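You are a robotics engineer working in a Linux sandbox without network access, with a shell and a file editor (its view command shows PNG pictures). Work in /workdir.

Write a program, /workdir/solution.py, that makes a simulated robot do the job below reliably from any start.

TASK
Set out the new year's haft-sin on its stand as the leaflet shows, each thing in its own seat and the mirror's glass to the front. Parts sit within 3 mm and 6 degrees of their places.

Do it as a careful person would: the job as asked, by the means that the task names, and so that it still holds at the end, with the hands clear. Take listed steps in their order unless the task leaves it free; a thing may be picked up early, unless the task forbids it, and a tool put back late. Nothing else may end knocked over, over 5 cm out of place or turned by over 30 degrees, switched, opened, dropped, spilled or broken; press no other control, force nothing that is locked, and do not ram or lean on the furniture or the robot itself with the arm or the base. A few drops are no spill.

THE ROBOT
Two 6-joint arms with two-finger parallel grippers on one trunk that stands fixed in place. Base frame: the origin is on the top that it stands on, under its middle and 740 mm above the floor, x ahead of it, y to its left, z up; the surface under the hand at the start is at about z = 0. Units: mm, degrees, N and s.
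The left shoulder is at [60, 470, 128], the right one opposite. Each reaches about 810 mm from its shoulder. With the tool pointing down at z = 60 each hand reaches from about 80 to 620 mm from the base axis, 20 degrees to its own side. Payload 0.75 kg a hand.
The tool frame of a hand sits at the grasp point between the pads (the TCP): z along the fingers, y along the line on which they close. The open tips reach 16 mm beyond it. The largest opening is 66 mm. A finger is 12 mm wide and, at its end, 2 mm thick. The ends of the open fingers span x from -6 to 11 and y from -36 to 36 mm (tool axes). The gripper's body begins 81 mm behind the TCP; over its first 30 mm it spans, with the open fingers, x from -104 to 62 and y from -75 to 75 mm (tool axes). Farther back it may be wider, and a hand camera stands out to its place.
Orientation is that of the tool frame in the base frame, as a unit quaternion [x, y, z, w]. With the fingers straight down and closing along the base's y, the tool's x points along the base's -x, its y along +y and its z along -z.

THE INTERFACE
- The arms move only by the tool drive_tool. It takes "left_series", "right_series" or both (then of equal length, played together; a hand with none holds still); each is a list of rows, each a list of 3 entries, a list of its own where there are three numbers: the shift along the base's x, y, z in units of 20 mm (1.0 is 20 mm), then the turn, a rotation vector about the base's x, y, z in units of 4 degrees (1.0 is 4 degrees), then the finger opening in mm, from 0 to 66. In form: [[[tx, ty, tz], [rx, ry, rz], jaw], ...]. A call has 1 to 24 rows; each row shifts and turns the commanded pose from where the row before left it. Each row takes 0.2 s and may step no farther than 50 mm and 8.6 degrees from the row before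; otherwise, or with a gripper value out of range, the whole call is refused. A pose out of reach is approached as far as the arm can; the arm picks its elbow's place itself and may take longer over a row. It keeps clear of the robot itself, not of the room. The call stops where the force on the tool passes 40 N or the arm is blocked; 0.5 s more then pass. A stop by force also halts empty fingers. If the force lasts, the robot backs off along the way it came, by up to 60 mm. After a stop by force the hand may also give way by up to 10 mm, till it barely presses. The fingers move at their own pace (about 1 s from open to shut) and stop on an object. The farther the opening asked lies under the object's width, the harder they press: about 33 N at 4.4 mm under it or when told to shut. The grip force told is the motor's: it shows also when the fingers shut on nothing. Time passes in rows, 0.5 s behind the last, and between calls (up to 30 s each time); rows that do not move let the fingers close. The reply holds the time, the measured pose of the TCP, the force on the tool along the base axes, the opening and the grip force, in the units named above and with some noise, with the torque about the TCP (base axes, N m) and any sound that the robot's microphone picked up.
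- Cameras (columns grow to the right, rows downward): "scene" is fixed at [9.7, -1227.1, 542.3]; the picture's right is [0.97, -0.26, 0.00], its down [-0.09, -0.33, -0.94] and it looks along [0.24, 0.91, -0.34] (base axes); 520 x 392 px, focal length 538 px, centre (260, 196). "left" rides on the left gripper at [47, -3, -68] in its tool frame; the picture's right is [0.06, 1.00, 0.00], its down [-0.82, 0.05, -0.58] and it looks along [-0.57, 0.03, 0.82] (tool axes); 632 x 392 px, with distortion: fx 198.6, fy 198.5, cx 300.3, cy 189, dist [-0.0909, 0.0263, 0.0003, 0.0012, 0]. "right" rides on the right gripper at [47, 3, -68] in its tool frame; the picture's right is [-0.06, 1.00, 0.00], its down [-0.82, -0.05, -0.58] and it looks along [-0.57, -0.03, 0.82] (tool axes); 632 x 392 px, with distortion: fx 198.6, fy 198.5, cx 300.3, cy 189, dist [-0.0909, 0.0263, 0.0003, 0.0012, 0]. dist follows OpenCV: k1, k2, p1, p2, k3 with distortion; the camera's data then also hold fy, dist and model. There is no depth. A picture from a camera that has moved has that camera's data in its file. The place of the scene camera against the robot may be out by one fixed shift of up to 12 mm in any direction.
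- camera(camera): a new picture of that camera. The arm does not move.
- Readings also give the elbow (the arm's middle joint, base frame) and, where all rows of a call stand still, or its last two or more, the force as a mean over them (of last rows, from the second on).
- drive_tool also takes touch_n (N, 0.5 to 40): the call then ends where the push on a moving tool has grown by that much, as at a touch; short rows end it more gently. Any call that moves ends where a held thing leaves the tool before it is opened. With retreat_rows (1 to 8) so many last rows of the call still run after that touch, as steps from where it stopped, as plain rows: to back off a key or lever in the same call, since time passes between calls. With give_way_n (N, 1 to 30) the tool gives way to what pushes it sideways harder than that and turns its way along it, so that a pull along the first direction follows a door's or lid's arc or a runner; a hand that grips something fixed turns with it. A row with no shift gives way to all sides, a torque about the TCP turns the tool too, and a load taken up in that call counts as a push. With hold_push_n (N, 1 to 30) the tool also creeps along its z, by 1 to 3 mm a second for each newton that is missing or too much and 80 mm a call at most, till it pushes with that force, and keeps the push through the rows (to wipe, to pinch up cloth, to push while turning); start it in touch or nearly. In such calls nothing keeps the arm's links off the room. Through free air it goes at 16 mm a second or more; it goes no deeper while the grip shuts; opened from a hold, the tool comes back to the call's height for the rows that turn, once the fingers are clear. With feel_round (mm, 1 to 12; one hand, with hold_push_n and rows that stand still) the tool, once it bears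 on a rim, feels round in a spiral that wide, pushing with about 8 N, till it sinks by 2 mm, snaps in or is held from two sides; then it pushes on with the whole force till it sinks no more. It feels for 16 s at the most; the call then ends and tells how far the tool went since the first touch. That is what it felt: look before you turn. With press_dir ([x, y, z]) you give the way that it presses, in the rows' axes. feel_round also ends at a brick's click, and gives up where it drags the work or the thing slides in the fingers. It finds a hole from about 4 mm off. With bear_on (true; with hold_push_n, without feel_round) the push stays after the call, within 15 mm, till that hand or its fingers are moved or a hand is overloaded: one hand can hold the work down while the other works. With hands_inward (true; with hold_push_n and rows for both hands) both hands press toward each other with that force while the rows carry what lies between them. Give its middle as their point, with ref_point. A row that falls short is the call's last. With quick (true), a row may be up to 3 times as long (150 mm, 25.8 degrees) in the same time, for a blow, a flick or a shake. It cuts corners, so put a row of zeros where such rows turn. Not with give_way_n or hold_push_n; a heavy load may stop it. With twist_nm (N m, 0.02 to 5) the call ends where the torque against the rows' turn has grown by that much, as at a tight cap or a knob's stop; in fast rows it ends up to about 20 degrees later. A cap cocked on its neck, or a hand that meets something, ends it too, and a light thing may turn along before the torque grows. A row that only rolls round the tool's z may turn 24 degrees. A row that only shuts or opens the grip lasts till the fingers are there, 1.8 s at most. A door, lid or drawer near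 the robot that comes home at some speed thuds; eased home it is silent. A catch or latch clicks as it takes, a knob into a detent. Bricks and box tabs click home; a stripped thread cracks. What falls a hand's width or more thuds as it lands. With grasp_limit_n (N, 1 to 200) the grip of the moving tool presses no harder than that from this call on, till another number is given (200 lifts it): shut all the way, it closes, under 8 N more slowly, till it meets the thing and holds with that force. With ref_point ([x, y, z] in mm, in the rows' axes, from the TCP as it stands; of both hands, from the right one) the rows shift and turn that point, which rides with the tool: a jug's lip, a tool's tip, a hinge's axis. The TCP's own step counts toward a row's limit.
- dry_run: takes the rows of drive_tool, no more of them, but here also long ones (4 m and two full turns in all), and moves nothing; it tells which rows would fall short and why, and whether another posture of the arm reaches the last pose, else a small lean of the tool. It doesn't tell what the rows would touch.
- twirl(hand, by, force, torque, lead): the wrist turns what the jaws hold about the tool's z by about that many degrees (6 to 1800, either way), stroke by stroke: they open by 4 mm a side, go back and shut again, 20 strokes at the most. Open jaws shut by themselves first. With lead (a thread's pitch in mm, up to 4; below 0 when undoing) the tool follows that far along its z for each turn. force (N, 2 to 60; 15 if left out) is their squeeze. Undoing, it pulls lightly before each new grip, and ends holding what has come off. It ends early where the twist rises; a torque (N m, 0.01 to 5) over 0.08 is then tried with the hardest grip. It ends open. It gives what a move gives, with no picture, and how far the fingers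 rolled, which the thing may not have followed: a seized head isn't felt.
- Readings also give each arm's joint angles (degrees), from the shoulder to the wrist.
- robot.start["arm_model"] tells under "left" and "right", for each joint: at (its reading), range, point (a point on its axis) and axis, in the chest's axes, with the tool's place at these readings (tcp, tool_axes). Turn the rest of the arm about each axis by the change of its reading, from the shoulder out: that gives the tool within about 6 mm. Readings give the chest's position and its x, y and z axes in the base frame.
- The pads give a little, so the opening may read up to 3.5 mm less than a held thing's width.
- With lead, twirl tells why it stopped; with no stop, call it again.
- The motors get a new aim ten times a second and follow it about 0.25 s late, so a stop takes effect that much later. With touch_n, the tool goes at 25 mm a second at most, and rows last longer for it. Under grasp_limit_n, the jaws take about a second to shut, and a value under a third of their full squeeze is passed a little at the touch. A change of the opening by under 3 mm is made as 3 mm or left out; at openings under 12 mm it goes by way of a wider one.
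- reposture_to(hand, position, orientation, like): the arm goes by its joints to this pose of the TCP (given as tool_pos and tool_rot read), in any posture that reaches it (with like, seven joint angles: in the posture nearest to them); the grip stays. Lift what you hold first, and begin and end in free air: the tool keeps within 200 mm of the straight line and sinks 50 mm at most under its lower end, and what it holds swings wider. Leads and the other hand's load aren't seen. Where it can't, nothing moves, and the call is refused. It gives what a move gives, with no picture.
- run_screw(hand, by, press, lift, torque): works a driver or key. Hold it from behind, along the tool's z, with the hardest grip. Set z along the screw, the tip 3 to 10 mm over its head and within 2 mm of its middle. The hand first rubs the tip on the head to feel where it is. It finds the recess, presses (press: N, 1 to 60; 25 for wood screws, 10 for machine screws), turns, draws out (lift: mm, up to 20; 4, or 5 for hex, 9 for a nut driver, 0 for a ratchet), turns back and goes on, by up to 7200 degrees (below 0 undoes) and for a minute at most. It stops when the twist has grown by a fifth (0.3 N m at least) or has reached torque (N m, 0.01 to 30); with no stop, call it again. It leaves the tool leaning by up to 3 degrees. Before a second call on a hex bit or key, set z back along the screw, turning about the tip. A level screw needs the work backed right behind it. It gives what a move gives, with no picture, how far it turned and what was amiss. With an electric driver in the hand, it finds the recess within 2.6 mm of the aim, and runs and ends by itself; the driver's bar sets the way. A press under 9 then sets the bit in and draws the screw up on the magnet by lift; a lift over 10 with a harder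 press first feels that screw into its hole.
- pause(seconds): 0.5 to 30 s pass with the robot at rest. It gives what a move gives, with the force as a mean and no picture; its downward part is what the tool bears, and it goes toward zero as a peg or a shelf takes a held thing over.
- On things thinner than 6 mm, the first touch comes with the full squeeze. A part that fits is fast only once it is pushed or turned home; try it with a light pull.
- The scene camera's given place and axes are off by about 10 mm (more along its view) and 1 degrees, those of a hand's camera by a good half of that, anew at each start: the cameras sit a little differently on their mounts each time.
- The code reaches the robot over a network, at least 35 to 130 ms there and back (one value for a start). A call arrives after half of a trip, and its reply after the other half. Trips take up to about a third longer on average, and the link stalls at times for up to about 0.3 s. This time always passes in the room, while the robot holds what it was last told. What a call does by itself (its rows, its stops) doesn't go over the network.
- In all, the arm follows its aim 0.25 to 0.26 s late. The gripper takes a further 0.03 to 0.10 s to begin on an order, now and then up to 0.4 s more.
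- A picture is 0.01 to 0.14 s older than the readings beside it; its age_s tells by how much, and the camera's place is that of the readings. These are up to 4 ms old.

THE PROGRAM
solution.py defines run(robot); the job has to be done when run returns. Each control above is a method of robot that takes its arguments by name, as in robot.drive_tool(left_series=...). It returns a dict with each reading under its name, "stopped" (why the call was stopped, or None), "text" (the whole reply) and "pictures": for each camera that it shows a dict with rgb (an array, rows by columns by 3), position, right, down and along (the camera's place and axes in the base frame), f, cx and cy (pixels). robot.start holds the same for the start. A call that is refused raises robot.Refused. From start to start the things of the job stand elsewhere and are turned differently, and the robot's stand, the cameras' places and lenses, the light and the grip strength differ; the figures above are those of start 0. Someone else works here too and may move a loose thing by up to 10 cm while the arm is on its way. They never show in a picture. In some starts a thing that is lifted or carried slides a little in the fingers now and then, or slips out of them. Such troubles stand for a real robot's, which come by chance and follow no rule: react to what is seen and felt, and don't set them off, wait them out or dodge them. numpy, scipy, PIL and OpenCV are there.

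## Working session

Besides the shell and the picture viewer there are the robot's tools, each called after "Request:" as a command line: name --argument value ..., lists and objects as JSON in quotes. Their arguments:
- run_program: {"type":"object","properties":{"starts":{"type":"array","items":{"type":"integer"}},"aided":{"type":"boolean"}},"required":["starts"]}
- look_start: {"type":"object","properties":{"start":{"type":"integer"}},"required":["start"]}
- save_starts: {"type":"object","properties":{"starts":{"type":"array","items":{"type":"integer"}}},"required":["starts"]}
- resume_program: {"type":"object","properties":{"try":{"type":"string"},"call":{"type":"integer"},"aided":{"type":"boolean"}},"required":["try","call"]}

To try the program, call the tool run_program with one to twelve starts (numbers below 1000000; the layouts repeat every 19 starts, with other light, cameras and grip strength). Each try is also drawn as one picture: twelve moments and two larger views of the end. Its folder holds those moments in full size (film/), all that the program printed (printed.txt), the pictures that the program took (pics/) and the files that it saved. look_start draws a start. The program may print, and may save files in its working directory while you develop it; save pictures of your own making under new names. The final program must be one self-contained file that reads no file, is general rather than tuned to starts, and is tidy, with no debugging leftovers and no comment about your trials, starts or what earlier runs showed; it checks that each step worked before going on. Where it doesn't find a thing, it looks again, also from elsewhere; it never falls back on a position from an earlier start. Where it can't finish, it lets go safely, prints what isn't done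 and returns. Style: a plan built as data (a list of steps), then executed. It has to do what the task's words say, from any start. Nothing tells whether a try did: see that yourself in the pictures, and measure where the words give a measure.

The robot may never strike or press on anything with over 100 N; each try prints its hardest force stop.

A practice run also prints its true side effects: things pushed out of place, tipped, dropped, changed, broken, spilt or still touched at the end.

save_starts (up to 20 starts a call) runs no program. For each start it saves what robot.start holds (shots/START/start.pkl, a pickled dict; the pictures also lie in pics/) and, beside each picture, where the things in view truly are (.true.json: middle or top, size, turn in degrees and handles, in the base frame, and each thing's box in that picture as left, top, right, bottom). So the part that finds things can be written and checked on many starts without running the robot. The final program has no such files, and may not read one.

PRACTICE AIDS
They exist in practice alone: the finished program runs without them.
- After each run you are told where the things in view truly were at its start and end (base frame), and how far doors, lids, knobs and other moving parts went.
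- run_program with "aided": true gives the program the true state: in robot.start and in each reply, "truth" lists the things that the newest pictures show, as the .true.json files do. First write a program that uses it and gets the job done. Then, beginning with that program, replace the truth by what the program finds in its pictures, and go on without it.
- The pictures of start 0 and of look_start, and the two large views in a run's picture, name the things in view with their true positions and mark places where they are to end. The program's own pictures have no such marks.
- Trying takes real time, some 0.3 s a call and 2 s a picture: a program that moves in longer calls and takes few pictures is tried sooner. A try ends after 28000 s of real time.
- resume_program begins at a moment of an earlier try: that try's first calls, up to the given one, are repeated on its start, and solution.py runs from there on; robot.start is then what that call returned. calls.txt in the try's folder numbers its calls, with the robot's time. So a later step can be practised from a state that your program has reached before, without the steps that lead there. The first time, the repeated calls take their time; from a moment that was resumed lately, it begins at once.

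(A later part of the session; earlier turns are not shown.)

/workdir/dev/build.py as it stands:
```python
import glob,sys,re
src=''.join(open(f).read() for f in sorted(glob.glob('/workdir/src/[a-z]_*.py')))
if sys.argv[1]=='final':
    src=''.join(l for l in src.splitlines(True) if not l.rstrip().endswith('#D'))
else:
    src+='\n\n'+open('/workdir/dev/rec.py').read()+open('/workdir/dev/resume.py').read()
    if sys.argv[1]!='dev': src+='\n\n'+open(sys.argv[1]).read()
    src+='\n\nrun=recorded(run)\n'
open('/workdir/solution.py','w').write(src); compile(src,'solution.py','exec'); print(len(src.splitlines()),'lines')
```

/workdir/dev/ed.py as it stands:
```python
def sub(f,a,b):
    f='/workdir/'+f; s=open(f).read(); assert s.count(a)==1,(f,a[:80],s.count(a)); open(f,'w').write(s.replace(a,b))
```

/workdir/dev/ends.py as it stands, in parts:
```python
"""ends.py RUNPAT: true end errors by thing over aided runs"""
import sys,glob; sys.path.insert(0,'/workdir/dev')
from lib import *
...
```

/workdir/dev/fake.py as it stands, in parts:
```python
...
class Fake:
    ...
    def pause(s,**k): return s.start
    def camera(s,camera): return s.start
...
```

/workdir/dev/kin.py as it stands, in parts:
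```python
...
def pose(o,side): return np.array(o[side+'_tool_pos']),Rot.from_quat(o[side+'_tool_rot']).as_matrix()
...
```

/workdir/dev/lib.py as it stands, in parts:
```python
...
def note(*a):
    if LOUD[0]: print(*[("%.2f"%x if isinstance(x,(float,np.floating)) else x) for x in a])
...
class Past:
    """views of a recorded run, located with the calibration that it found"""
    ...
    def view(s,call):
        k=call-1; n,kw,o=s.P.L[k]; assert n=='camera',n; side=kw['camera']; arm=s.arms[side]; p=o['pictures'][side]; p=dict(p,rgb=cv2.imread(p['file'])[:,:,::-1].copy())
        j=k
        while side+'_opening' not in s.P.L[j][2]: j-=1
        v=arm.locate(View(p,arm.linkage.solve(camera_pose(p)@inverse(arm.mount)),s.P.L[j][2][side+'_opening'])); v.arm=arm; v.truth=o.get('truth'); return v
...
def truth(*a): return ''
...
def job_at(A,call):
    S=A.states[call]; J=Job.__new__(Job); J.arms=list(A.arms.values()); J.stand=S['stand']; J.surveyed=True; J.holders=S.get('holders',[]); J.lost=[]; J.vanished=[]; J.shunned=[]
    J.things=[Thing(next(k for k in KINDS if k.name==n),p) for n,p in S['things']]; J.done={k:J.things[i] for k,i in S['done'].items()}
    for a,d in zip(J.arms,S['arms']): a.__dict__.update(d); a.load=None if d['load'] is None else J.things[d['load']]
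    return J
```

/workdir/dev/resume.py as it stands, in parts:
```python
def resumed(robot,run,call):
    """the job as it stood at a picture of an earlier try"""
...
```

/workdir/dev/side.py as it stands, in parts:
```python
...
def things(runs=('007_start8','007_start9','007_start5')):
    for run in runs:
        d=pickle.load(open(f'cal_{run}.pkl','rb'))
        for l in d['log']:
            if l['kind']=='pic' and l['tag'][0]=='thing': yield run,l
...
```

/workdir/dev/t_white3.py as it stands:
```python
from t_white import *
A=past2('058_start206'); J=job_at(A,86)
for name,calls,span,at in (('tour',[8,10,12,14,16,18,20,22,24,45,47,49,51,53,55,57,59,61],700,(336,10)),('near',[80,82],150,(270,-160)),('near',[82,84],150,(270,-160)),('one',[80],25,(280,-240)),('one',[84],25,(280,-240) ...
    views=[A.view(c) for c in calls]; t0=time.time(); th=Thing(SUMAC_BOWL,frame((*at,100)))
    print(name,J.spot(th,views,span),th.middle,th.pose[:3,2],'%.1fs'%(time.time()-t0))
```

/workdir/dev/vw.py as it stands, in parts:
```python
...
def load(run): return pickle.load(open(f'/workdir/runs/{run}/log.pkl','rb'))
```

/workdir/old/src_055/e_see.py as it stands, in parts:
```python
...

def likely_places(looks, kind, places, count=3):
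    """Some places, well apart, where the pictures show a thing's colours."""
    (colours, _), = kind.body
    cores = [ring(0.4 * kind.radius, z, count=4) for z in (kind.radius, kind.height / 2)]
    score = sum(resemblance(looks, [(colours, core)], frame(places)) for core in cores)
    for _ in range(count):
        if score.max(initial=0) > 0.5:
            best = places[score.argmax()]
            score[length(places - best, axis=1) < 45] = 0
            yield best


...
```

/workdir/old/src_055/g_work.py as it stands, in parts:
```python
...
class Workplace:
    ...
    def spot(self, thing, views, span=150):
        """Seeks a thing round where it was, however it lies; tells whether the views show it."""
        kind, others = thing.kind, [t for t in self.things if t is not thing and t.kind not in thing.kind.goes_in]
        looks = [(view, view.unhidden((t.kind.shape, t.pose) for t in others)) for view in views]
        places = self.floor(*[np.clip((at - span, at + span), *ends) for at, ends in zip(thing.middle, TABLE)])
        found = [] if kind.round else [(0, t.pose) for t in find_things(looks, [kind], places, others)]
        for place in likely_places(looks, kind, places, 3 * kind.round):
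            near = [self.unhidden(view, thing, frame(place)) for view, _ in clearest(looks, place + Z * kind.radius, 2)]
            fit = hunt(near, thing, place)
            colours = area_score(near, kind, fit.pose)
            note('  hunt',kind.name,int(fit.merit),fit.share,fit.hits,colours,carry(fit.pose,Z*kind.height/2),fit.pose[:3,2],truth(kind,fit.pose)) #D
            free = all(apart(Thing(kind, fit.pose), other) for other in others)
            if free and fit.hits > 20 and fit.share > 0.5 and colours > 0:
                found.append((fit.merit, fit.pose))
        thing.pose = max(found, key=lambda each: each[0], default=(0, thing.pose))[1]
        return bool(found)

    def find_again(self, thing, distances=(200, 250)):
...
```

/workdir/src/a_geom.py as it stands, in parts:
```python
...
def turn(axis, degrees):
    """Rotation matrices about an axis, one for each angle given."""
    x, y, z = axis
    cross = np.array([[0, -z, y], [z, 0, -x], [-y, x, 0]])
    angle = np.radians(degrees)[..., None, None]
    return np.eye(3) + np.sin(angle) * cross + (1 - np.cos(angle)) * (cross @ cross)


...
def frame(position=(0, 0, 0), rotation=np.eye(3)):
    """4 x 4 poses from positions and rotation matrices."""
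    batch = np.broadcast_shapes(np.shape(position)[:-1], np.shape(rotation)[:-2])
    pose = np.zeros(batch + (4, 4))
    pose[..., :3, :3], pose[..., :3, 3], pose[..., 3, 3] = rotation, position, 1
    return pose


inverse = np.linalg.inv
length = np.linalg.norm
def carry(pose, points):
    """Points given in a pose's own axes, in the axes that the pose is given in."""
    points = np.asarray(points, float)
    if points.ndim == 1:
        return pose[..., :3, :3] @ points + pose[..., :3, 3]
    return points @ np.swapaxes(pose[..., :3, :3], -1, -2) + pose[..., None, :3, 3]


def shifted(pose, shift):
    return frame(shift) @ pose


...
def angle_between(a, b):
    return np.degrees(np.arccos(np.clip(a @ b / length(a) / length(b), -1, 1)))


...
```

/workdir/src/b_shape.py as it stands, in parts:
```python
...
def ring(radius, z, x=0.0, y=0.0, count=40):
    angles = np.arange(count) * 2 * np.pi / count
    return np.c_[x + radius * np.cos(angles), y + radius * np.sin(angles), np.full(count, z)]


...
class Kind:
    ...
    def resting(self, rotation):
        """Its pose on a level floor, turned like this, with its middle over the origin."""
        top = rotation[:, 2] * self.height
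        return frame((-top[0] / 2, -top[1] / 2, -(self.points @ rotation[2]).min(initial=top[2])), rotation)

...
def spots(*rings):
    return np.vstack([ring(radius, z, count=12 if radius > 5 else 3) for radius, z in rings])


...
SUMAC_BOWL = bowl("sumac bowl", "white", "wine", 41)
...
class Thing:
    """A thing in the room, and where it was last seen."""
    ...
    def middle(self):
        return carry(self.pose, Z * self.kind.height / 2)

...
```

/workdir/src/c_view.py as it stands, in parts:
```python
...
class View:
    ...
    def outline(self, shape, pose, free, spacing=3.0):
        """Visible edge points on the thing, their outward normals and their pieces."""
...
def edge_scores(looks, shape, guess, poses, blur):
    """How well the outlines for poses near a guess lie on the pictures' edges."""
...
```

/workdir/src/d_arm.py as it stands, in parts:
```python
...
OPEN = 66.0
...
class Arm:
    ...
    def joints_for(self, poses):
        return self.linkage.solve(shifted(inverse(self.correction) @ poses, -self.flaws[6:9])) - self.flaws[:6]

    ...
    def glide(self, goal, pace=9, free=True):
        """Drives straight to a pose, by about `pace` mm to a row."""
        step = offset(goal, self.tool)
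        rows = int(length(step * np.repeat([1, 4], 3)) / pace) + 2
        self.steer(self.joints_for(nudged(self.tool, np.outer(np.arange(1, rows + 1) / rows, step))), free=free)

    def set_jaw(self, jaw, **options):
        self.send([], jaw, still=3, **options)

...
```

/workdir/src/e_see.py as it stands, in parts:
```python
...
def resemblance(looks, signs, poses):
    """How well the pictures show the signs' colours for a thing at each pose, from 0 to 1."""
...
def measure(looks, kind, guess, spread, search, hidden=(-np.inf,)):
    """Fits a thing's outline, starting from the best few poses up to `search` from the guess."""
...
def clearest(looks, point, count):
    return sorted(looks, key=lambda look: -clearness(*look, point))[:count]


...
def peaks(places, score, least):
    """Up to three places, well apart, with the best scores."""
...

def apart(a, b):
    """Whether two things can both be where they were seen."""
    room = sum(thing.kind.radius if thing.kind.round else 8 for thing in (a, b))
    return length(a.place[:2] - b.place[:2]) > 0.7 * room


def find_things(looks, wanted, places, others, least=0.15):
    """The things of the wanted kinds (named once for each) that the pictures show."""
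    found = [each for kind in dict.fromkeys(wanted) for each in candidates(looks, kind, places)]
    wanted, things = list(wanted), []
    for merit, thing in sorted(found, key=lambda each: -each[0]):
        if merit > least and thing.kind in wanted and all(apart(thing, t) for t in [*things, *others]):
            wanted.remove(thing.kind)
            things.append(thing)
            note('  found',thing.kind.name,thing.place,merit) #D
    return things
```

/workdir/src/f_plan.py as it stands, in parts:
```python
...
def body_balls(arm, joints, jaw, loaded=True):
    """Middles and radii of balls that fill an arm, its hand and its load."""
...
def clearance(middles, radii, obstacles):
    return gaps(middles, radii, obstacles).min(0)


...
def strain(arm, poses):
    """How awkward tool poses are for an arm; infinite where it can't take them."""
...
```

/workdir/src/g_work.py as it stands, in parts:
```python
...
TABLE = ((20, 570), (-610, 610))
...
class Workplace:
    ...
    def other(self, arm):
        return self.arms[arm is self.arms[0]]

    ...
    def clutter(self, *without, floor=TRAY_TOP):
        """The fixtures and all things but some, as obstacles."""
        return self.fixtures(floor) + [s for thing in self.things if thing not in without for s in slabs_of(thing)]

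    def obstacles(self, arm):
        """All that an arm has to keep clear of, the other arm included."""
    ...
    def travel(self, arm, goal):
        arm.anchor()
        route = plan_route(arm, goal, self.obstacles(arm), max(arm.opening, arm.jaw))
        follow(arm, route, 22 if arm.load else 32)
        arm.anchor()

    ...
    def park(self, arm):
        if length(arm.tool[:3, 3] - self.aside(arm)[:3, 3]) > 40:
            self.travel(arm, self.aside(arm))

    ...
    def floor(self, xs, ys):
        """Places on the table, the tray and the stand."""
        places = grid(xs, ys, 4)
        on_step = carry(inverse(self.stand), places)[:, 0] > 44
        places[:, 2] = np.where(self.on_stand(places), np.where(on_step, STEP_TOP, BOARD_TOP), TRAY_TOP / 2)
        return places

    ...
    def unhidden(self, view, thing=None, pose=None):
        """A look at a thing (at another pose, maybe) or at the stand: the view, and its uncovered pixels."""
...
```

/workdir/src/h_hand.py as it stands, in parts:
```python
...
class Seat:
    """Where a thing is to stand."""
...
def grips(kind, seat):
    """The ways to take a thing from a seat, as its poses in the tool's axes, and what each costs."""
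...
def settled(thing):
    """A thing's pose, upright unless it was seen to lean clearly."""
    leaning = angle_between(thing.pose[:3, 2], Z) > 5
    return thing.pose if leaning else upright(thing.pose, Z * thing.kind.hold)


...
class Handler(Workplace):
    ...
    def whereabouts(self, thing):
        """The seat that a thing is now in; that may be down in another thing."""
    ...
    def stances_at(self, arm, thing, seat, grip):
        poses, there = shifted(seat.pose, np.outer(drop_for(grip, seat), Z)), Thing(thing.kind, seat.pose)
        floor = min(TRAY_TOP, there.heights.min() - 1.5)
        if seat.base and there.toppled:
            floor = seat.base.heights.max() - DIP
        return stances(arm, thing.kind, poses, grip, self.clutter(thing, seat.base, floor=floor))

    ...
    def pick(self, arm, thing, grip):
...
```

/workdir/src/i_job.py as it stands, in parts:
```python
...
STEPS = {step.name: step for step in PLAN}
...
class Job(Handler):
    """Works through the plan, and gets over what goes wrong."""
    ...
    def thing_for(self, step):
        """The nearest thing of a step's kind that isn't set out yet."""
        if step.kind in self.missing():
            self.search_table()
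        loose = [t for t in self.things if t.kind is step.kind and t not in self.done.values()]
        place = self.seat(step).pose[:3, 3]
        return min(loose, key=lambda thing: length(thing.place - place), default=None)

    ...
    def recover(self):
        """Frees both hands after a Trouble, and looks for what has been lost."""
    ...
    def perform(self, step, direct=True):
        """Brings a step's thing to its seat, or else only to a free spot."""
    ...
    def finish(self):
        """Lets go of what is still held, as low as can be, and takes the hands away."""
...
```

```bash
cd /workdir/dev; cp ../old/src_055/g_work.py ../old/src_055/e_see.py ../src/; cat > /tmp/e4.py <<'EOF'
import sys; sys.path.insert(0,'/workdir/dev')
from ed import sub
sub('src/e_see.py','''def likely_places(looks, kind, places, count=3):
    """Some places, well apart, where the pictures show a thing's colours."""
    (colours, _), = kind.body
    cores = [ring(0.4 * kind.radius, z, count=4) for z in (kind.radius, kind.height / 2)]
    score = sum(resemblance(looks, [(colours, core)], frame(places)) for core in cores)
    for _ in range(count):
        if score.max(initial=0) > 0.5:
            best = places[score.argmax()]
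            score[length(places - best, axis=1) < 45] = 0
            yield best
''','''def peaks(places, score, least, count):
    """Some places, well apart, with the best scores."""
    for _ in range(count):
        if score.max(initial=0) > least:
            best = places[score.argmax()]
            score[length(places - best, axis=1) < 45] = 0
            yield best


def likely_places(looks, kind, places, count):
    """Some places where the pictures show a thing's colours."""
    (colours, _), = kind.body
    cores = [ring(0.4 * kind.radius, z, count=4) for z in (kind.radius, kind.height / 2)]
    return peaks(places, sum(resemblance(looks, [(colours, core)], frame(places)) for core in cores), 0.5, count)


def overturned(looks, kind, places):
    """Fits for a white thing that lies upside down, and so shows nothing but its outline."""
    rest, tiles, score = kind.resting(turn(Y, 180)), places[:, :2] // 56, np.zeros(len(places))
    for tile in np.unique(tiles, axis=0):
        inside = (tiles == tile).all(1)
        guess = shifted(rest, places[inside].mean(0))
        near = clearest(looks, guess[:3, 3], 2)
        score[inside] = edge_scores(near, kind.shape, guess, shifted(rest, places[inside]), 1.5)
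    for place in peaks(places, score, 4, 20):
        near = clearest(looks, place, 2)
        fit = measure(near, kind, shifted(rest, place), [6, 6, 3, 2, 2, 6], [3, 3, 3, 0, 0, 0])
        whiteness = resemblance(near, [("white", spots((10, 0), (22, 14)))], fit.pose[None])[0]
        note('  overturned',int(fit.merit),fit.share,fit.hits,whiteness,carry(fit.pose,Z*kind.height/2),fit.pose[:3,2],truth(kind,fit.pose)) #D
        if fit.share > 0.7 and fit.hits > 40 and whiteness > 0.6:
            yield fit
''')
sub('src/g_work.py','''        thing.pose = max(found,''','''        if kind.white and not found:
            found = [(fit.merit, fit.pose) for fit in overturned(looks, kind, places)]
        thing.pose = max(found,''')
EOF
python /tmp/e4.py; python t_white3.py
```

```text
  overturned 73 0.90 85 0.88 [ 289.98 -245.8    26.57] [ 0.   -0.01 -1.  ] 
  overturned 20 0.21 34 0.86 [465.55 334.22  23.07] [ 0. -0. -1.] 
  overturned 28 0.23 36 0.96 [387.23 605.83  23.64] [ 0.   -0.01 -1.  ] 
  overturned 54 0.48 67 0.96 [ 523.36 -342.07   23.03] [-0.01  0.   -1.  ] 
  overturned 25 0.20 36 0.97 [ 384.64 -194.58   23.77] [-0. -0. -1.] 
  overturned 29 0.33 55 0.82 [432.52 228.2   24.56] [ 0.   -0.01 -1.  ] 
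  overturned 26 0.25 34 0.95 [438.91 606.23  23.27] [ 0. -0. -1.] 
  overturned 32 0.39 45 0.83 [ 523.7  -282.86   22.72] [-0.02  0.   -1.  ] 
  overturned 35 0.26 49 0.90 [ 128.54 -590.92   25.57] [-0.01  0.01 -1.  ] 
  overturned 25 0.20 36 0.88 [122.38 606.53  22.97] [-0.   -0.01 -1.  ] 
  overturned 32 0.29 43 0.96 [240.73 361.13  22.13] [ 0.   -0.01 -1.  ] 
  overturned 28 0.21 35 0.96 [ 344.45 -590.65   23.68] [ 0.    0.01 -1.  ] 
  overturned 22 0.22 29 0.95 [ 445.01 -590.43   23.71] [-0.  0. -1.] 
  overturned 31 0.33 37 0.95 [ 523.99 -209.98   23.24] [-0.  0. -1.] 
  overturned 47 0.45 67 0.84 [523.49 -71.99  24.48] [ 0.01 -0.   -1.  ] 
  overturned 40 0.29 45 0.92 [524.34 -19.97  22.18] [ 0.01  0.   -1.  ] 
  overturned 22 0.30 31 0.94 [501.96 606.02  23.9 ] [-0.  0. -1.] 
  overturned 43 0.44 65 0.86 [ 525.37 -130.62   21.49] [ 0.01 -0.   -1.  ] 
  overturned 29 0.30 43 0.89 [ 544.34 -590.03   23.04] [ 0.  0. -1.] 
  overturned 26 0.24 40 0.97 [ 275.48 -398.06   23.68] [ 0.  0. -1.] 
tour True [ 289.98 -245.8    26.57] [ 0.   -0.01 -1.  ] 3.8s
  overturned 103 0.73 116 0.96 [ 288.75 -246.2    28.08] [-0.01 -0.01 -1.  ] 
  overturned 35 0.22 46 0.95 [ 237.46 -193.03   21.42] [-0.01  0.01 -1.  ] 
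  overturned 32 0.19 45 0.94 [ 236.95 -262.99   21.97] [ 0.  0. -1.] 
  overturned 26 0.18 36 0.91 [ 176.8  -193.4    20.57] [-0. -0. -1.] 
  overturned 29 0.24 56 0.89 [ 173.05 -126.14   25.78] [ 0.01  0.   -1.  ] 
  overturned 19 0.25 31 0.91 [ 407.57 -189.62   23.15] [ 0.   -0.01 -1.  ] 
  overturned 28 0.19 44 0.86 [178.94 -63.79  24.31] [-0. -0. -1.] 
  overturned 20 0.42 44 0.13 [ 398.65 -156.59   63.71] [ 0.01 -0.   -1.  ] 
  overturned 29 0.28 49 0.73 [175.56 -13.01  23.27] [-0.01 -0.   -1.  ] 
  overturned 16 0.19 28 0.74 [ 305.63 -193.76   22.51] [ 0.    0.01 -1.  ] 
  overturned 32 0.48 49 0.75 [ 176.38 -239.2    19.78] [-0.01  0.   -1.  ] 
  overturned 22 0.40 44 0.63 [ 245.21 -139.85   43.89] [-0.    0.01 -1.  ] 
  overturned 20 0.37 31 0.79 [ 332.05 -231.21   24.49] [-0.01 -0.   -1.  ] 
  overturned 14 0.21 26 0.88 [ 364.53 -196.01   25.23] [-0.    0.01 -1.  ] 
  overturned 11 0.19 17 0.67 [ 403.04 -265.33   23.05] [-0. -0. -1.] 
  overturned 18 0.65 22 0.42 [ 174.6  -283.54   23.31] [-0.01 -0.   -1.  ] 
  overturned 28 0.26 57 0.84 [ 205.08 -100.     24.59] [ 0.   -0.01 -1.  ] 
  overturned 11 0.10 17 0.92 [ 335.4  -280.44   23.65] [ 0. -0. -1.] 
  overturned 9 0.07 15 0.92 [ 270.7  -301.21   24.37] [-0.  0. -1.] 
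  overturned 17 0.39 42 0.51 [220.06 -43.82  23.77] [-0.01  0.01 -1.  ] 
near True [ 288.75 -246.2    28.08] [-0.01 -0.01 -1.  ] 0.9s
  overturned 31 0.21 40 0.82 [ 233.9  -194.47   21.1 ] [ 0.01  0.   -1.  ] 
  overturned 80 0.84 97 0.76 [ 289.03 -245.15   26.79] [ 0.01 -0.   -1.  ] 
  overturned 34 0.31 52 0.82 [ 175.38 -239.99   21.81] [-0.    0.01 -1.  ] 
  overturned 23 0.14 32 0.88 [ 234.21 -281.77   25.3 ] [ 0. -0. -1.] 
  overturned 30 0.23 42 0.84 [ 178.62 -174.29   24.08] [-0. -0. -1.] 
  overturned 35 0.33 58 0.72 [175.13 -83.12  23.07] [-0.01  0.   -1.  ] 
  overturned 22 0.30 33 0.67 [ 316.57 -196.36   22.69] [ 0.01  0.01 -1.  ] 
  overturned 26 0.21 37 0.66 [191.51 -36.79  23.13] [-0.  0. -1.] 
  overturned 15 0.23 29 0.67 [ 419.89 -290.58   25.46] [-0.01 -0.   -1.  ] 
  overturned 30 0.29 53 0.77 [ 173.29 -125.4    25.43] [ 0.01 -0.   -1.  ] 
  overturned 9 0.08 18 0.88 [ 276.84 -304.54   24.22] [ 0. -0. -1.] 
  overturned 20 0.20 22 0.83 [ 175.6  -285.24   22.1 ] [-0.01 -0.   -1.  ] 
  overturned 19 0.34 33 0.25 [ 232.33 -153.57   40.93] [-0.  0. -1.] 
  overturned 11 0.26 23 0.60 [ 385.3  -195.96   23.4 ] [ 0.  0. -1.] 
  overturned 20 0.46 34 0.31 [ 407.17 -159.04   61.38] [ 0.01  0.01 -1.  ] 
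  overturned 16 0.32 46 0.41 [ 278.92 -171.55   23.99] [-0.    0.01 -1.  ] 
  overturned 22 0.39 49 0.51 [ 222.53 -104.35   21.65] [-0. -0. -1.] 
  overturned 5 0.05 9 0.86 [ 319.27 -295.42   24.05] [-0.  0. -1.] 
  overturned 9 0.22 24 0.69 [ 128.82 -173.39   23.29] [ 0. -0. -1.] 
  overturned 4 0.05 5 0.73 [ 398.96 -247.32   25.28] [-0.  0. -1.] 
near True [ 289.03 -245.15   26.79] [ 0.01 -0.   -1.  ] 0.9s
  overturned 78 0.79 88 0.95 [ 288.67 -246.27   27.86] [ 0.01 -0.01 -1.  ] 
one True [ 288.67 -246.27   27.86] [ 0.01 -0.01 -1.  ] 0.0s
  overturned 53 0.95 63 0.62 [ 289.02 -244.4    26.06] [ 0.03  0.02 -1.  ] 
one True [ 289.02 -244.4    26.06] [ 0.03  0.02 -1.  ] 0.0s
  overturned 37 0.89 42 0.89 [ 290.45 -245.1    24.64] [ 0.01 -0.01 -1.  ] 
one True [ 290.45 -245.1    24.64] [ 0.01 -0.01 -1.  ] 0.0s
```

```bash
cd /workdir/dev; python - <<'EOF'
from ed import sub
sub('src/e_see.py','peaks(places, score, 4, 20)','peaks(places, score, 4, 10)')
sub('src/e_see.py','if fit.share > 0.7 and fit.hits > 40 and whiteness > 0.6:','if fit.share > 0.64 and fit.hits > 35 and whiteness > 0.5:')
EOF
cat > t_white5.py <<'EOF'
from lib import *
import lib,os
rec=[]; lib.note=lambda *a: rec.append(a) if a[0]=='  overturned' else None
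for d in sorted(glob.glob('/workdir/runs/05[34]_*')):
    A=Past(os.path.basename(d)); c1=A.calls('STEP')[0]; first=min(k for k in A.states if k>c1); J=job_at(A,first)
    calls=[k for k in A.states if 6<k<=c1][:34]; views=[A.view(c) for c in calls]
    looks=[(v,v.unhidden((t.kind.shape,t.pose) for t in J.things)) for v in views]; rec.clear()
    n=len(list(overturned(looks,SUMAC_BOWL,J.floor(*TABLE))))
    for k in range(0,len(looks)-1,4): n+=len(list(overturned(looks[k:k+2],SUMAC_BOWL,J.floor(*TABLE)[::1])))
    r=sorted([x for x in rec if x[3]>35 and x[4]>.5],key=lambda x:-x[2])[:3]
    print(d[-12:],n,len(rec),*['%.2f/%d/%.2f %s'%(x[2],x[3],x[4],x[5].round()) for x in r],flush=True)
EOF
timeout 560 python t_white5.py
cat > x_over2.py <<'EOF'
def run(robot):
    import pickle as pk
    f=open('/workdir/runs/058_start206/log.pkl','rb'); s=pk.load(f)
    J=resumed(robot,'058_start206',86)
    th=Thing(SUMAC_BOWL,frame((270,-170,90)),frame((281,-308,6))); J.things.append(th); J.lost.append(th); J.recover()
    J.perform(STEPS['sumac bowl'])
    J.finish()
EOF
python - <<'EOF'
import pickle
s=pickle.load(open('/workdir/runs/058_start206/log.pkl','rb')); print('arm_model' in s, 'chest position' in s)
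EOF
```

```text
053_start120 0 100 0.57/61/0.81 [ 136. -606.   24.] 0.54/40/0.93 [229. 419.  23.] 0.51/89/0.78 [ 361. -600.   26.]
053_start124 0 100 0.53/48/0.90 [ 269. -553.   24.] 0.53/52/0.88 [ 153. -580.   24.] 0.52/48/0.75 [ 251. -613.   25.]
053_start125 0 100 0.45/46/0.94 [ 519. -349.   23.] 0.43/48/0.75 [ 495. -180.   24.] 0.43/41/0.76 [558. -33.  23.]
053_start126 0 100 0.51/56/0.63 [251. 110.  42.] 0.49/56/0.93 [315. -15.  43.] 0.45/48/0.75 [ 527. -137.   22.]
053_start127 0 100 0.56/85/0.63 [244.  40.  44.] 0.54/56/0.92 [ 541. -592.   24.] 0.52/62/0.75 [ 522. -142.   23.]
053_start128 0 100 0.48/64/0.79 [243. 101.  46.] 0.48/59/0.76 [ 520. -146.   22.] 0.43/56/0.87 [ 501. -116.   23.]
054_start129 0 100 0.52/44/0.87 [ 407. -348.   24.] 0.49/37/0.87 [511. 359.  23.] 0.45/74/0.51 [ 327. -133.   42.]
054_start130 0 100 0.46/63/0.76 [252. 105.  45.] 0.42/93/0.89 [250.  53.  44.] 0.41/72/0.60 [251.  52.  44.]
054_start131 1 100 0.90/46/0.58 [263. 252.  22.] 0.50/56/0.73 [326. -39.  43.] 0.43/50/0.75 [ 551. -123.   25.]
054_start132 0 100 0.54/68/0.67 [246. 107.  43.] 0.52/65/0.95 [ 531. -340.   23.] 0.45/46/0.65 [332. -36.  44.]
054_start133 0 100 0.50/46/0.51 [409. 150.  60.] 0.48/54/0.96 [236. 370.  23.] 0.44/58/0.72 [251. 107.  43.]
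054_start134 0 100 0.53/55/0.86 [304. -21.  45.] 0.51/48/0.88 [ 153. -580.   24.] 0.50/54/0.95 [527. 462.  23.]
True True
```

```bash
cd /workdir/dev; python - <<'EOF'
from ed import sub
sub('src/g_work.py','''            free = all(apart(Thing(kind, fit.pose), other) for other in others)
            if free and fit.hits > 20 and fit.share > 0.5 and colours > 0:
                found.append((fit.merit, fit.pose))
        if kind.white and not found:
            found = [(fit.merit, fit.pose) for fit in overturned(looks, kind, places)]
''','''            if fit.hits > 20 and fit.share > 0.5 and colours > 0 and apart(Thing(kind, fit.pose), others):
                found.append((fit.merit, fit.pose))
        if kind.white and not found:
            fits = overturned(looks, kind, places)
            found = [(fit.merit, fit.pose) for fit in fits if apart(Thing(kind, fit.pose), others)]
''')
sub('src/e_see.py','''def apart(a, b):
    """Whether two things can both be where they were seen."""
    room = sum(thing.kind.radius if thing.kind.round else 8 for thing in (a, b))
    return length(a.place[:2] - b.place[:2]) > 0.7 * room
''','''def apart(thing, others):
    """Whether a thing can be where it was seen, with the others where they are."""
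    def room(each):
        return each.kind.radius if each.kind.round else 8

    return all(length(thing.place[:2] - other.place[:2]) > 0.7 * (room(thing) + room(other)) for other in others)
''')
sub('src/e_see.py','all(apart(thing, t) for t in [*things, *others])','apart(thing, [*things, *others])')
EOF
grep -n "apart(" ../src/*.py; cd ..; python dev/build.py dev/x_over2.py
```

```text
../src/e_see.py:220:def apart(thing, others):
../src/e_see.py:233:        if merit > least and thing.kind in wanted and apart(thing, [*things, *others]):
../src/g_work.py:190:            if fit.hits > 20 and fit.share > 0.5 and colours > 0 and apart(Thing(kind, fit.pose), others):
../src/g_work.py:194:            found = [(fit.merit, fit.pose) for fit in fits if apart(Thing(kind, fit.pose), others)]
2242 lines
```

Request:
resume_program --try "058_start206" --call 600 --aided true

```text
start 206: the program ran to its end; ended at 1172 s after 58 calls; force stops 0; side effects: none; picture: runs/059_start206/film.png
truly, at the start (base frame, mm): white sumac bowl middle [279.0, -308.0, 27.0], turned 174.0 degrees; small yellow bowl middle [343.0, 253.0, 23.0], turned -23.0 degrees; blue coin bowl middle [361.0, 366.0, 25.0], turned 83.0 degrees; small purple bowl middle [155.0, -58.0, 17.0], turned 46.0 degrees; pink pudding bowl middle [367.0, -414.0, 17.0], turned -54.0 degrees; teal sprout bowl middle [148.0, 89.0, 31.0], turned -163.0 degrees; small red apple middle [80.0, 208.0, 20.0], turned 62.0 degrees; garlic bulb middle [327.0, -214.0, 26.0], turned -113.0 degrees; red wooden egg middle [504.0, 233.0, 30.0], turned 136.0 degrees; blue wooden egg middle [256.0, 242.0, 30.0], turned 97.0 degrees; arched mirror middle [505.0, -275.0, 81.0], turned -90.0 degrees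; brass candlestick middle [524.0, 130.0, 40.0], turned 52.0 degrees; red candle middle [510.0, -65.0, 49.0], turned -90.0 degrees; brass candlestick middle [529.0, 68.0, 40.0], turned -49.0 degrees; red candle middle [510.0, -135.0, 49.0], turned -90.0 degrees; haft-sin stand middle [336.0, 10.0, 24.0], turned -90.0 degrees
truly, at the end (base frame, mm): white sumac bowl middle [262.0, 125.0, 36.0], turned 47.0 degrees; small yellow bowl middle [262.0, 48.0, 32.0], turned -47.0 degrees; blue coin bowl middle [262.0, -27.0, 34.0], turned 151.0 degrees; small purple bowl middle [261.0, -103.0, 32.0], turned -7.0 degrees; pink pudding bowl middle [333.0, 87.0, 32.0], turned -54.0 degrees; teal sprout bowl middle [331.0, 10.0, 46.0], turned 167.0 degrees; green oleaster bowl middle [332.0, -66.0, 36.0], turned 158.0 degrees; small red apple middle [80.0, 208.0, 20.0], turned 62.0 degrees; garlic bulb middle [337.0, -223.0, 26.0], turned -94.0 degrees; red wooden egg middle [336.0, 152.0, 53.0], turned 124.0 degrees; blue wooden egg middle [336.0, -132.0, 53.0], turned 47.0 degrees; arched mirror middle [412.0, 10.0, 102.0], turned -90.0 degrees; brass candlestick middle [413.0, 132.0, 67.0], turned 49.0 degrees; red candle middle [413.0, 131.0, 127.0], turned -98.0 degrees; brass candlestick middle [412.0, -113.0, 67.0], turned -109.0 degrees; red candle middle [412.0, -113.0, 127.0], turned -82.0 degrees
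sumac bowl: the sumac bowl lies otherwise than it seemed
```

```bash
cd /workdir; cp old/final_055.py solution.py; grep -v -E "line |route|glide|cand |stance|drift" runs/059_start206/dbg.txt | awk '!/overturned/ || $4>0.6' | cut -c1-200
```

```text
4/1058   hunt sumac bowl 23 0.47 62 0.00 [ 320.67 -144.12   55.82] [ 0.71  0.71 -0.  ] T 287,-246,6 t180
4/1058   overturned 127 0.76 139 0.88 [ 289.39 -246.23   27.59] [ 0.02 -0.02 -1.  ] T 287,-246,6 t180
4/1058 STEP sumac bowl True
4/1058 choose sumac bowl right 42.04 direct False lean 120.00 [121.51 -12.49  29.28] [ 0.71  0.71 -0.03]
7/1074   overturned 85 0.67 101 0.57 [ 286.53 -246.19   24.37] [ 0.01 -0.   -1.  ] T 287,-246,6 t180
7/1074   watch sumac bowl 0.82 125 0.00 [ 3.3  -0.23  1.05 -0.64  3.05  0.81] [ 290.98 -246.09   45.89] T 287,-246,6 t180
9/1076   watch sumac bowl 0.75 114 0.00 [-1.33 -0.03  0.4   0.46  2.24  1.16] [ 290.7  -246.31   46.24] T 287,-246,6 t180
11/1080   shut 55.10 26.30
13/1082   load 0.65 77 60/74 [ 1.24  0.36 -4.99 -0.6   2.93  0.08] [4.8  0.36 8.54] T 287,-246,42 t180
17/1094   load 0.77 96 77/76 [-0.03 -0.28  0.13  0.06 -0.02 -0.08] [4.77 0.07 8.67] T 132,2,15 t91
17/1094   aim [1.9 4.3] up 22.44 tilt 0.23 drop 0.00
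19/1096   load 0.74 92 77/77 [-0.02  0.03  0.1  -0.01  0.03  0.01] [4.75 0.11 8.77] T 134,4,2 t90
19/1096   aim [-0.35 -0.73] up 8.34 tilt 0.72 drop 0.00
22/1099   load 0.94 91 74/74 [-0.    0.02  0.02  0.01 -0.06 -0.02] [4.75 0.13 8.79] T 135,5,-2 t90
22/1099   down 4.27 seen [-4.14  1.66  2.81] tilt 91.57
25/1105 choose sumac bowl left 14.48 direct False lean 60.00 [114. -42.   0.] [0. 0. 1.]
30/1124   hunt sumac bowl 291 0.95 234 207.38 [108.64 -20.1   21.16] [ 0. -0.  1.] T 106,-20,0 t0
30/1124   watch sumac bowl 0.94 235 0.58 [ 0.02  0.    0.03 -0.1  -0.08  0.13] [108.66 -20.1    0.69] T 106,-20,0 t0
30/1124 TROUBLE the sumac bowl lies otherwise than it seemed
30/1124 choose sumac bowl left 0.66 direct True lean 5.00 [264.98 123.58  15.2 ] [0. 0. 1.]
33/1134   watch sumac bowl 0.99 295 0.82 [ 0.15  0.05  0.24 -0.03  0.05 -0.25] [108.79 -20.07   0.93] T 106,-20,0 t0
35/1135   watch sumac bowl 0.97 328 0.78 [-0.07 -0.37  0.36 -0.02 -0.02  0.21] [108.72 -20.45   1.29] T 106,-20,0 t0
38/1140   shut 54.50 26.00
40/1143   load 0.94 288 189/190 [-0.03  0.19 -0.16 -0.07  0.19 -0.02] [ 3.47  0.19 11.3 ] T 106,-20,38 t0
43/1150   load 0.94 292 211/210 [ 0.01 -0.01 -0.02  0.07 -0.12 -0.01] [ 3.47  0.18 11.28] T 262,125,48 t0
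43/1150   aim [ 3.37 -6.13] up 27.03 tilt 0.15 drop 0.00
49/1157   load 0.95 295 213/213 [-0.01 -0.01 -0.   -0.06 -0.07 -0.02] [ 3.47  0.17 11.28] T 264,122,29 t1
49/1157   aim [-0.6   0.21] up 9.21 tilt 1.30 drop 0.00
52/1161   load 0.95 291 211/214 [ 0.01  0.01 -0.01  0.04 -0.07 -0.01] [ 3.48  0.18 11.27] T 262,125,15 t1
52/1161   down 0.96 seen [-0.3   0.93  0.65] tilt 0.74
56/1165   check 0.99 292 216/218 [-0.38  0.55  0.5  -0.27 -0.3   0.23] [-0.37  0.54  0.51 -0.39 -0.35  0.31] T 262,125,15 t0
58/1172 end cpu 14.55
```

```bash
cd /workdir; cat > dev/x_flip.py <<'EOF'
_perform=Job.perform
def flip(J,step,rng):
    th=J.thing_for(step); k=th.kind; note('STEP','drop',step.name)
    if th.toppled: return
    grip,price=grips(k,J.whereabouts(th)); lean=np.array([angle_between(g[:3,2],-Z) for g in grip])
    take=np.array([J.stances_at(a,th,Seat(settled(th)),grip)[1]+np.where(np.isinf(price),np.inf,0)-lean for a in J.arms]); side,n=np.unravel_index(take.argmin(),take.shape); arm=J.arms[side]
    if lean[n]<40: note('  no flip',lean[n]); return
    J.park(J.other(arm)); J.pick(arm,th,grip[n]); mid=th.middle.copy(); obs=J.obstacles(arm); done=False
    for z in range(45,150,10):
        T=np.array([frame((mid[0]+rng.uniform(-50,50),mid[1]+rng.uniform(-50,50),z),turn(Z,rng.uniform(0,360))@turn(Y,-rng.uniform(125,140)*rng.choice([1,-1])))@frame(-Z*20)@inverse(arm.grip) for _ in range(150)])
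        T=T[strain(arm,T)<25]
        if not len(T): continue
        P=carry(T@arm.grip,Z*20); free=clearance(P[:,None]*[1,1,0]+Z*30,30,J.clutter(th)[1:])>2
        for t in T[free&(clearance(*body_balls(arm,arm.joints_for(T),OPEN),obs)>8)][:5]:
            try: J.travel(arm,t); done=True; break
            except NoWay: pass
        if done: break
    else: note('TROUBLE','no drop pose')
    note('  drop from',th.middle,angle_between(th.pose[:3,2],Z))
    arm.set_jaw(OPEN); arm.load=None; J.lost.append(th); robot=arm.robot; robot.pause(seconds=2); robot.camera(camera='scene'); note('  dropped',truth(k,th.pose))
    arm.glide(shifted(arm.tool,Z*40))
def perform(J,step,direct=True):
    if not hasattr(J,'rng'):
        J.seed=int(abs(J.arms[0].robot.start['left_tool_pos'][0])*10); J.rng=np.random.default_rng(J.seed); J.dropped=set()
    if direct and 'bowl' in step.name and step.name not in J.dropped and (J.rng.random()<.7 or step.kind is SUMAC_BOWL):
        try: flip(J,step,J.rng)
        except Trouble as e: note('TROUBLE','drop',e)
        with suppress(Trouble): J.recover()
    J.dropped.add(step.name)
    _perform(J,step,direct)
Job.perform=perform
EOF
python dev/build.py dev/x_flip.py
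```

```text
2266 lines
```

Request:
run_program --starts '[140,141,142,143]' --aided true

```text
start 140: the program ran to its end; ended at 1508 s after 710 calls; force stops 0; side effects: none; picture: runs/060_start140/film.png
truly, at the start (base frame, mm): white sumac bowl middle [329.0, -232.0, 27.0], turned 12.0 degrees; small yellow bowl middle [161.0, 333.0, 17.0], turned -28.0 degrees; blue coin bowl middle [363.0, 424.0, 19.0], turned 176.0 degrees; small purple bowl middle [107.0, -190.0, 17.0], turned -172.0 degrees; pink pudding bowl middle [373.0, -336.0, 23.0], turned 144.0 degrees; teal sprout bowl middle [126.0, 109.0, 31.0], turned -24.0 degrees; green oleaster bowl middle [115.0, -12.0, 21.0], turned 78.0 degrees; small red apple middle [341.0, 271.0, 26.0], turned 14.0 degrees; garlic bulb middle [419.0, -243.0, 26.0], turned 75.0 degrees; red wooden egg middle [410.0, 308.0, 30.0], turned 162.0 degrees; blue wooden egg middle [257.0, 241.0, 30.0], turned 98.0 degrees; arched mirror middle [505.0, -275.0, 81.0], turned -90.0 degrees; brass candlestick middle [526.0, 18.0, 40.0], turned 28.0 degrees; red candle middle [510.0, -65.0, 49.0], turned -90.0 degrees; brass candlestick middle [494.0, 108.0, 40.0], turned -147.0 degrees; red candle middle [510.0, -135.0, 49.0], turned -90.0 degrees
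truly, at the end (base frame, mm): white sumac bowl middle [262.0, 125.0, 36.0], turned 170.0 degrees; small yellow bowl middle [262.0, 48.0, 32.0], turned -32.0 degrees; blue coin bowl middle [263.0, -28.0, 34.0], turned -140.0 degrees; small purple bowl middle [262.0, -105.0, 32.0], turned 129.0 degrees; pink pudding bowl middle [333.0, 87.0, 32.0], turned -136.0 degrees; teal sprout bowl middle [333.0, 11.0, 46.0], turned -44.0 degrees; green oleaster bowl middle [331.0, -66.0, 36.0], turned 165.0 degrees; small red apple middle [262.0, 48.0, 46.0], turned -16.0 degrees; garlic bulb middle [262.0, -104.0, 47.0], turned 108.0 degrees; red wooden egg middle [336.0, 152.0, 53.0], turned 132.0 degrees; blue wooden egg middle [336.0, -132.0, 53.0], turned 48.0 degrees; arched mirror middle [412.0, 10.0, 102.0], turned -90.0 degrees; brass candlestick middle [412.0, -111.0, 67.0], turned 34.0 degrees; red candle middle [412.0, 132.0, 127.0], turned -58.0 degrees; brass candlestick middle [412.0, 132.0, 67.0], turned -146.0 degrees; red candle middle [412.0, -111.0, 127.0], turned -74.0 degrees
right candlestick: right arm: the candlestick has slipped out
blue egg: the blue egg isn't where it was
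sumac bowl: the sumac bowl lies otherwise than it seemed
The haft-sin is set out.

start 141: the program ran to its end; ended at 2037 s after 880 calls; force stops 0; side effects: none; picture: runs/060_start141/film.png
truly, at the start (base frame, mm): white sumac bowl middle [445.0, -299.0, 27.0], turned -111.0 degrees; small yellow bowl middle [77.0, 124.0, 17.0], turned -62.0 degrees; blue coin bowl middle [158.0, 331.0, 19.0], turned -73.0 degrees; small purple bowl middle [324.0, -388.0, 19.0], turned 147.0 degrees; pink pudding bowl middle [246.0, -211.0, 23.0], turned -26.0 degrees; teal sprout bowl middle [265.0, 235.0, 37.0], turned -90.0 degrees; green oleaster bowl middle [355.0, -215.0, 27.0], turned -90.0 degrees; garlic bulb middle [426.0, -216.0, 26.0], turned -135.0 degrees; red wooden egg middle [337.0, 223.0, 30.0], turned 132.0 degrees; blue wooden egg middle [301.0, 339.0, 30.0], turned 79.0 degrees; arched mirror middle [505.0, -275.0, 81.0], turned -90.0 degrees; brass candlestick middle [443.0, 463.0, 34.0], turned 179.0 degrees; red candle middle [510.0, -65.0, 49.0], turned -90.0 degrees; brass candlestick middle [512.0, 7.0, 40.0], turned -149.0 degrees; red candle middle [510.0, -135.0, 49.0], turned -90.0 degrees; haft-sin stand middle [336.0, 10.0, 24.0], turned -90.0 degrees
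truly, at the end (base frame, mm): white sumac bowl middle [261.0, 125.0, 36.0], turned 119.0 degrees; small yellow bowl middle [263.0, 47.0, 32.0], turned -62.0 degrees; blue coin bowl middle [261.0, -29.0, 34.0], turned 82.0 degrees; small purple bowl middle [262.0, -104.0, 32.0], turned 82.0 degrees; pink pudding bowl middle [332.0, 86.0, 32.0], turned 156.0 degrees; teal sprout bowl middle [332.0, 10.0, 46.0], turned 72.0 degrees; green oleaster bowl middle [332.0, -66.0, 36.0], turned 19.0 degrees; small red apple middle [262.0, 49.0, 46.0], turned 33.0 degrees; garlic bulb middle [261.0, -106.0, 47.0], turned -107.0 degrees; red wooden egg middle [336.0, 152.0, 53.0], turned 91.0 degrees; blue wooden egg middle [336.0, -132.0, 53.0], turned 3.0 degrees; arched mirror middle [412.0, 10.0, 102.0], turned -90.0 degrees; brass candlestick middle [411.0, -113.0, 67.0], turned 60.0 degrees; red candle middle [413.0, 131.0, 127.0], turned -107.0 degrees; brass candlestick middle [413.0, 131.0, 67.0], turned -178.0 degrees; red candle middle [411.0, -113.0, 127.0], turned -78.0 degrees
sprout bowl: it isn't to be seen
coin bowl: the coin bowl lies otherwise than it seemed
sumac bowl: the sumac bowl lies otherwise than it seemed
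The haft-sin is set out.

start 142: the program ran to its end; ended at 1487 s after 692 calls; force stops 0; side effects: none; picture: runs/060_start142/film.png
truly, at the start (base frame, mm): white sumac bowl middle [238.0, -348.0, 27.0], turned -12.0 degrees; small yellow bowl middle [233.0, 276.0, 23.0], turned -124.0 degrees; blue coin bowl middle [431.0, 406.0, 19.0], turned 110.0 degrees; small purple bowl middle [204.0, -439.0, 18.0], turned 28.0 degrees; pink pudding bowl middle [270.0, -259.0, 23.0], turned -7.0 degrees; teal sprout bowl middle [501.0, -28.0, 37.0], turned -90.0 degrees; green oleaster bowl middle [306.0, -463.0, 21.0], turned -76.0 degrees; small red apple middle [87.0, 51.0, 20.0], turned 131.0 degrees; garlic bulb middle [355.0, -257.0, 26.0], turned -142.0 degrees; red wooden egg middle [314.0, 171.0, 30.0], turned 71.0 degrees; blue wooden egg middle [440.0, 195.0, 33.0], turned -90.0 degrees; arched mirror middle [505.0, -325.0, 81.0], turned -90.0 degrees; brass candlestick middle [515.0, 172.0, 40.0], turned -107.0 degrees; red candle middle [510.0, -115.0, 49.0], turned -90.0 degrees; brass candlestick middle [389.0, 162.0, 40.0], turned 172.0 degrees; red candle middle [510.0, -185.0, 49.0], turned -90.0 degrees
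truly, at the end (base frame, mm): white sumac bowl middle [262.0, 75.0, 36.0], turned 30.0 degrees; small yellow bowl middle [262.0, -3.0, 32.0], turned 101.0 degrees; blue coin bowl middle [559.0, 420.0, 23.0], turned 3.0 degrees; small purple bowl middle [261.0, -154.0, 32.0], turned 147.0 degrees; pink pudding bowl middle [333.0, 36.0, 32.0], turned 31.0 degrees; teal sprout bowl middle [331.0, -41.0, 46.0], turned -50.0 degrees; green oleaster bowl middle [333.0, -115.0, 36.0], turned 105.0 degrees; small red apple middle [264.0, -1.0, 46.0], turned 121.0 degrees; garlic bulb middle [263.0, -154.0, 47.0], turned -64.0 degrees; red wooden egg middle [336.0, 102.0, 53.0], turned 59.0 degrees; blue wooden egg middle [336.0, -182.0, 53.0], turned -150.0 degrees; arched mirror middle [412.0, -40.0, 102.0], turned -91.0 degrees; brass candlestick middle [412.0, -163.0, 67.0], turned 151.0 degrees; red candle middle [413.0, 83.0, 127.0], turned -93.0 degrees; brass candlestick middle [413.0, 83.0, 67.0], turned 162.0 degrees; red candle middle [412.0, -162.0, 127.0], turned -81.0 degrees
coin bowl: neither hand has room for it
apple: the apple isn't where it was
apple: the left hand has no room for the apple
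coin bowl: neither hand has room for it
coin bowl: neither hand has room for it
Not done: coin bowl

start 143: the program ran to its end; ended at 1337 s after 668 calls; force stops 0; side effects: none; picture: runs/060_start143/film.png
truly, at the start (base frame, mm): white sumac bowl middle [151.0, -86.0, 21.0], turned -131.0 degrees; small yellow bowl middle [125.0, 158.0, 17.0], turned 100.0 degrees; blue coin bowl middle [483.0, 555.0, 19.0], turned 136.0 degrees; small purple bowl middle [319.0, -309.0, 17.0], turned 20.0 degrees; pink pudding bowl middle [424.0, -235.0, 23.0], turned 109.0 degrees; teal sprout bowl middle [382.0, 421.0, 37.0], turned 44.0 degrees; green oleaster bowl middle [282.0, -112.0, 27.0], turned -32.0 degrees; small red apple middle [86.0, 296.0, 20.0], turned -174.0 degrees; garlic bulb middle [446.0, -113.0, 26.0], turned 44.0 degrees; red wooden egg middle [261.0, 401.0, 30.0], turned 120.0 degrees; blue wooden egg middle [357.0, 321.0, 30.0], turned -25.0 degrees; arched mirror middle [505.0, -175.0, 81.0], turned -90.0 degrees; brass candlestick middle [525.0, 301.0, 40.0], turned -23.0 degrees; red candle middle [510.0, 35.0, 49.0], turned -90.0 degrees; brass candlestick middle [501.0, 356.0, 40.0], turned 100.0 degrees; red candle middle [510.0, -35.0, 49.0], turned -90.0 degrees
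truly, at the end (base frame, mm): white sumac bowl middle [261.0, 225.0, 36.0], turned 161.0 degrees; small yellow bowl middle [261.0, 149.0, 32.0], turned 121.0 degrees; blue coin bowl middle [262.0, 73.0, 34.0], turned 15.0 degrees; small purple bowl middle [262.0, -3.0, 32.0], turned -11.0 degrees; pink pudding bowl middle [332.0, 186.0, 32.0], turned 148.0 degrees; teal sprout bowl middle [333.0, 111.0, 46.0], turned -76.0 degrees; green oleaster bowl middle [333.0, 34.0, 36.0], turned 44.0 degrees; small red apple middle [261.0, 149.0, 46.0], turned -145.0 degrees; garlic bulb middle [262.0, -4.0, 47.0], turned 69.0 degrees; red wooden egg middle [336.0, 252.0, 53.0], turned 77.0 degrees; blue wooden egg middle [336.0, -32.0, 53.0], turned -12.0 degrees; arched mirror middle [412.0, 110.0, 102.0], turned -90.0 degrees; brass candlestick middle [412.0, 232.0, 67.0], turned -8.0 degrees; red candle middle [412.0, 232.0, 127.0], turned -79.0 degrees; brass candlestick middle [413.0, -12.0, 67.0], turned 61.0 degrees; red candle middle [413.0, -12.0, 127.0], turned -98.0 degrees
oleaster bowl: the oleaster bowl isn't where it was
sumac bowl: the sumac bowl lies otherwise than it seemed
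The haft-sin is set out.
```

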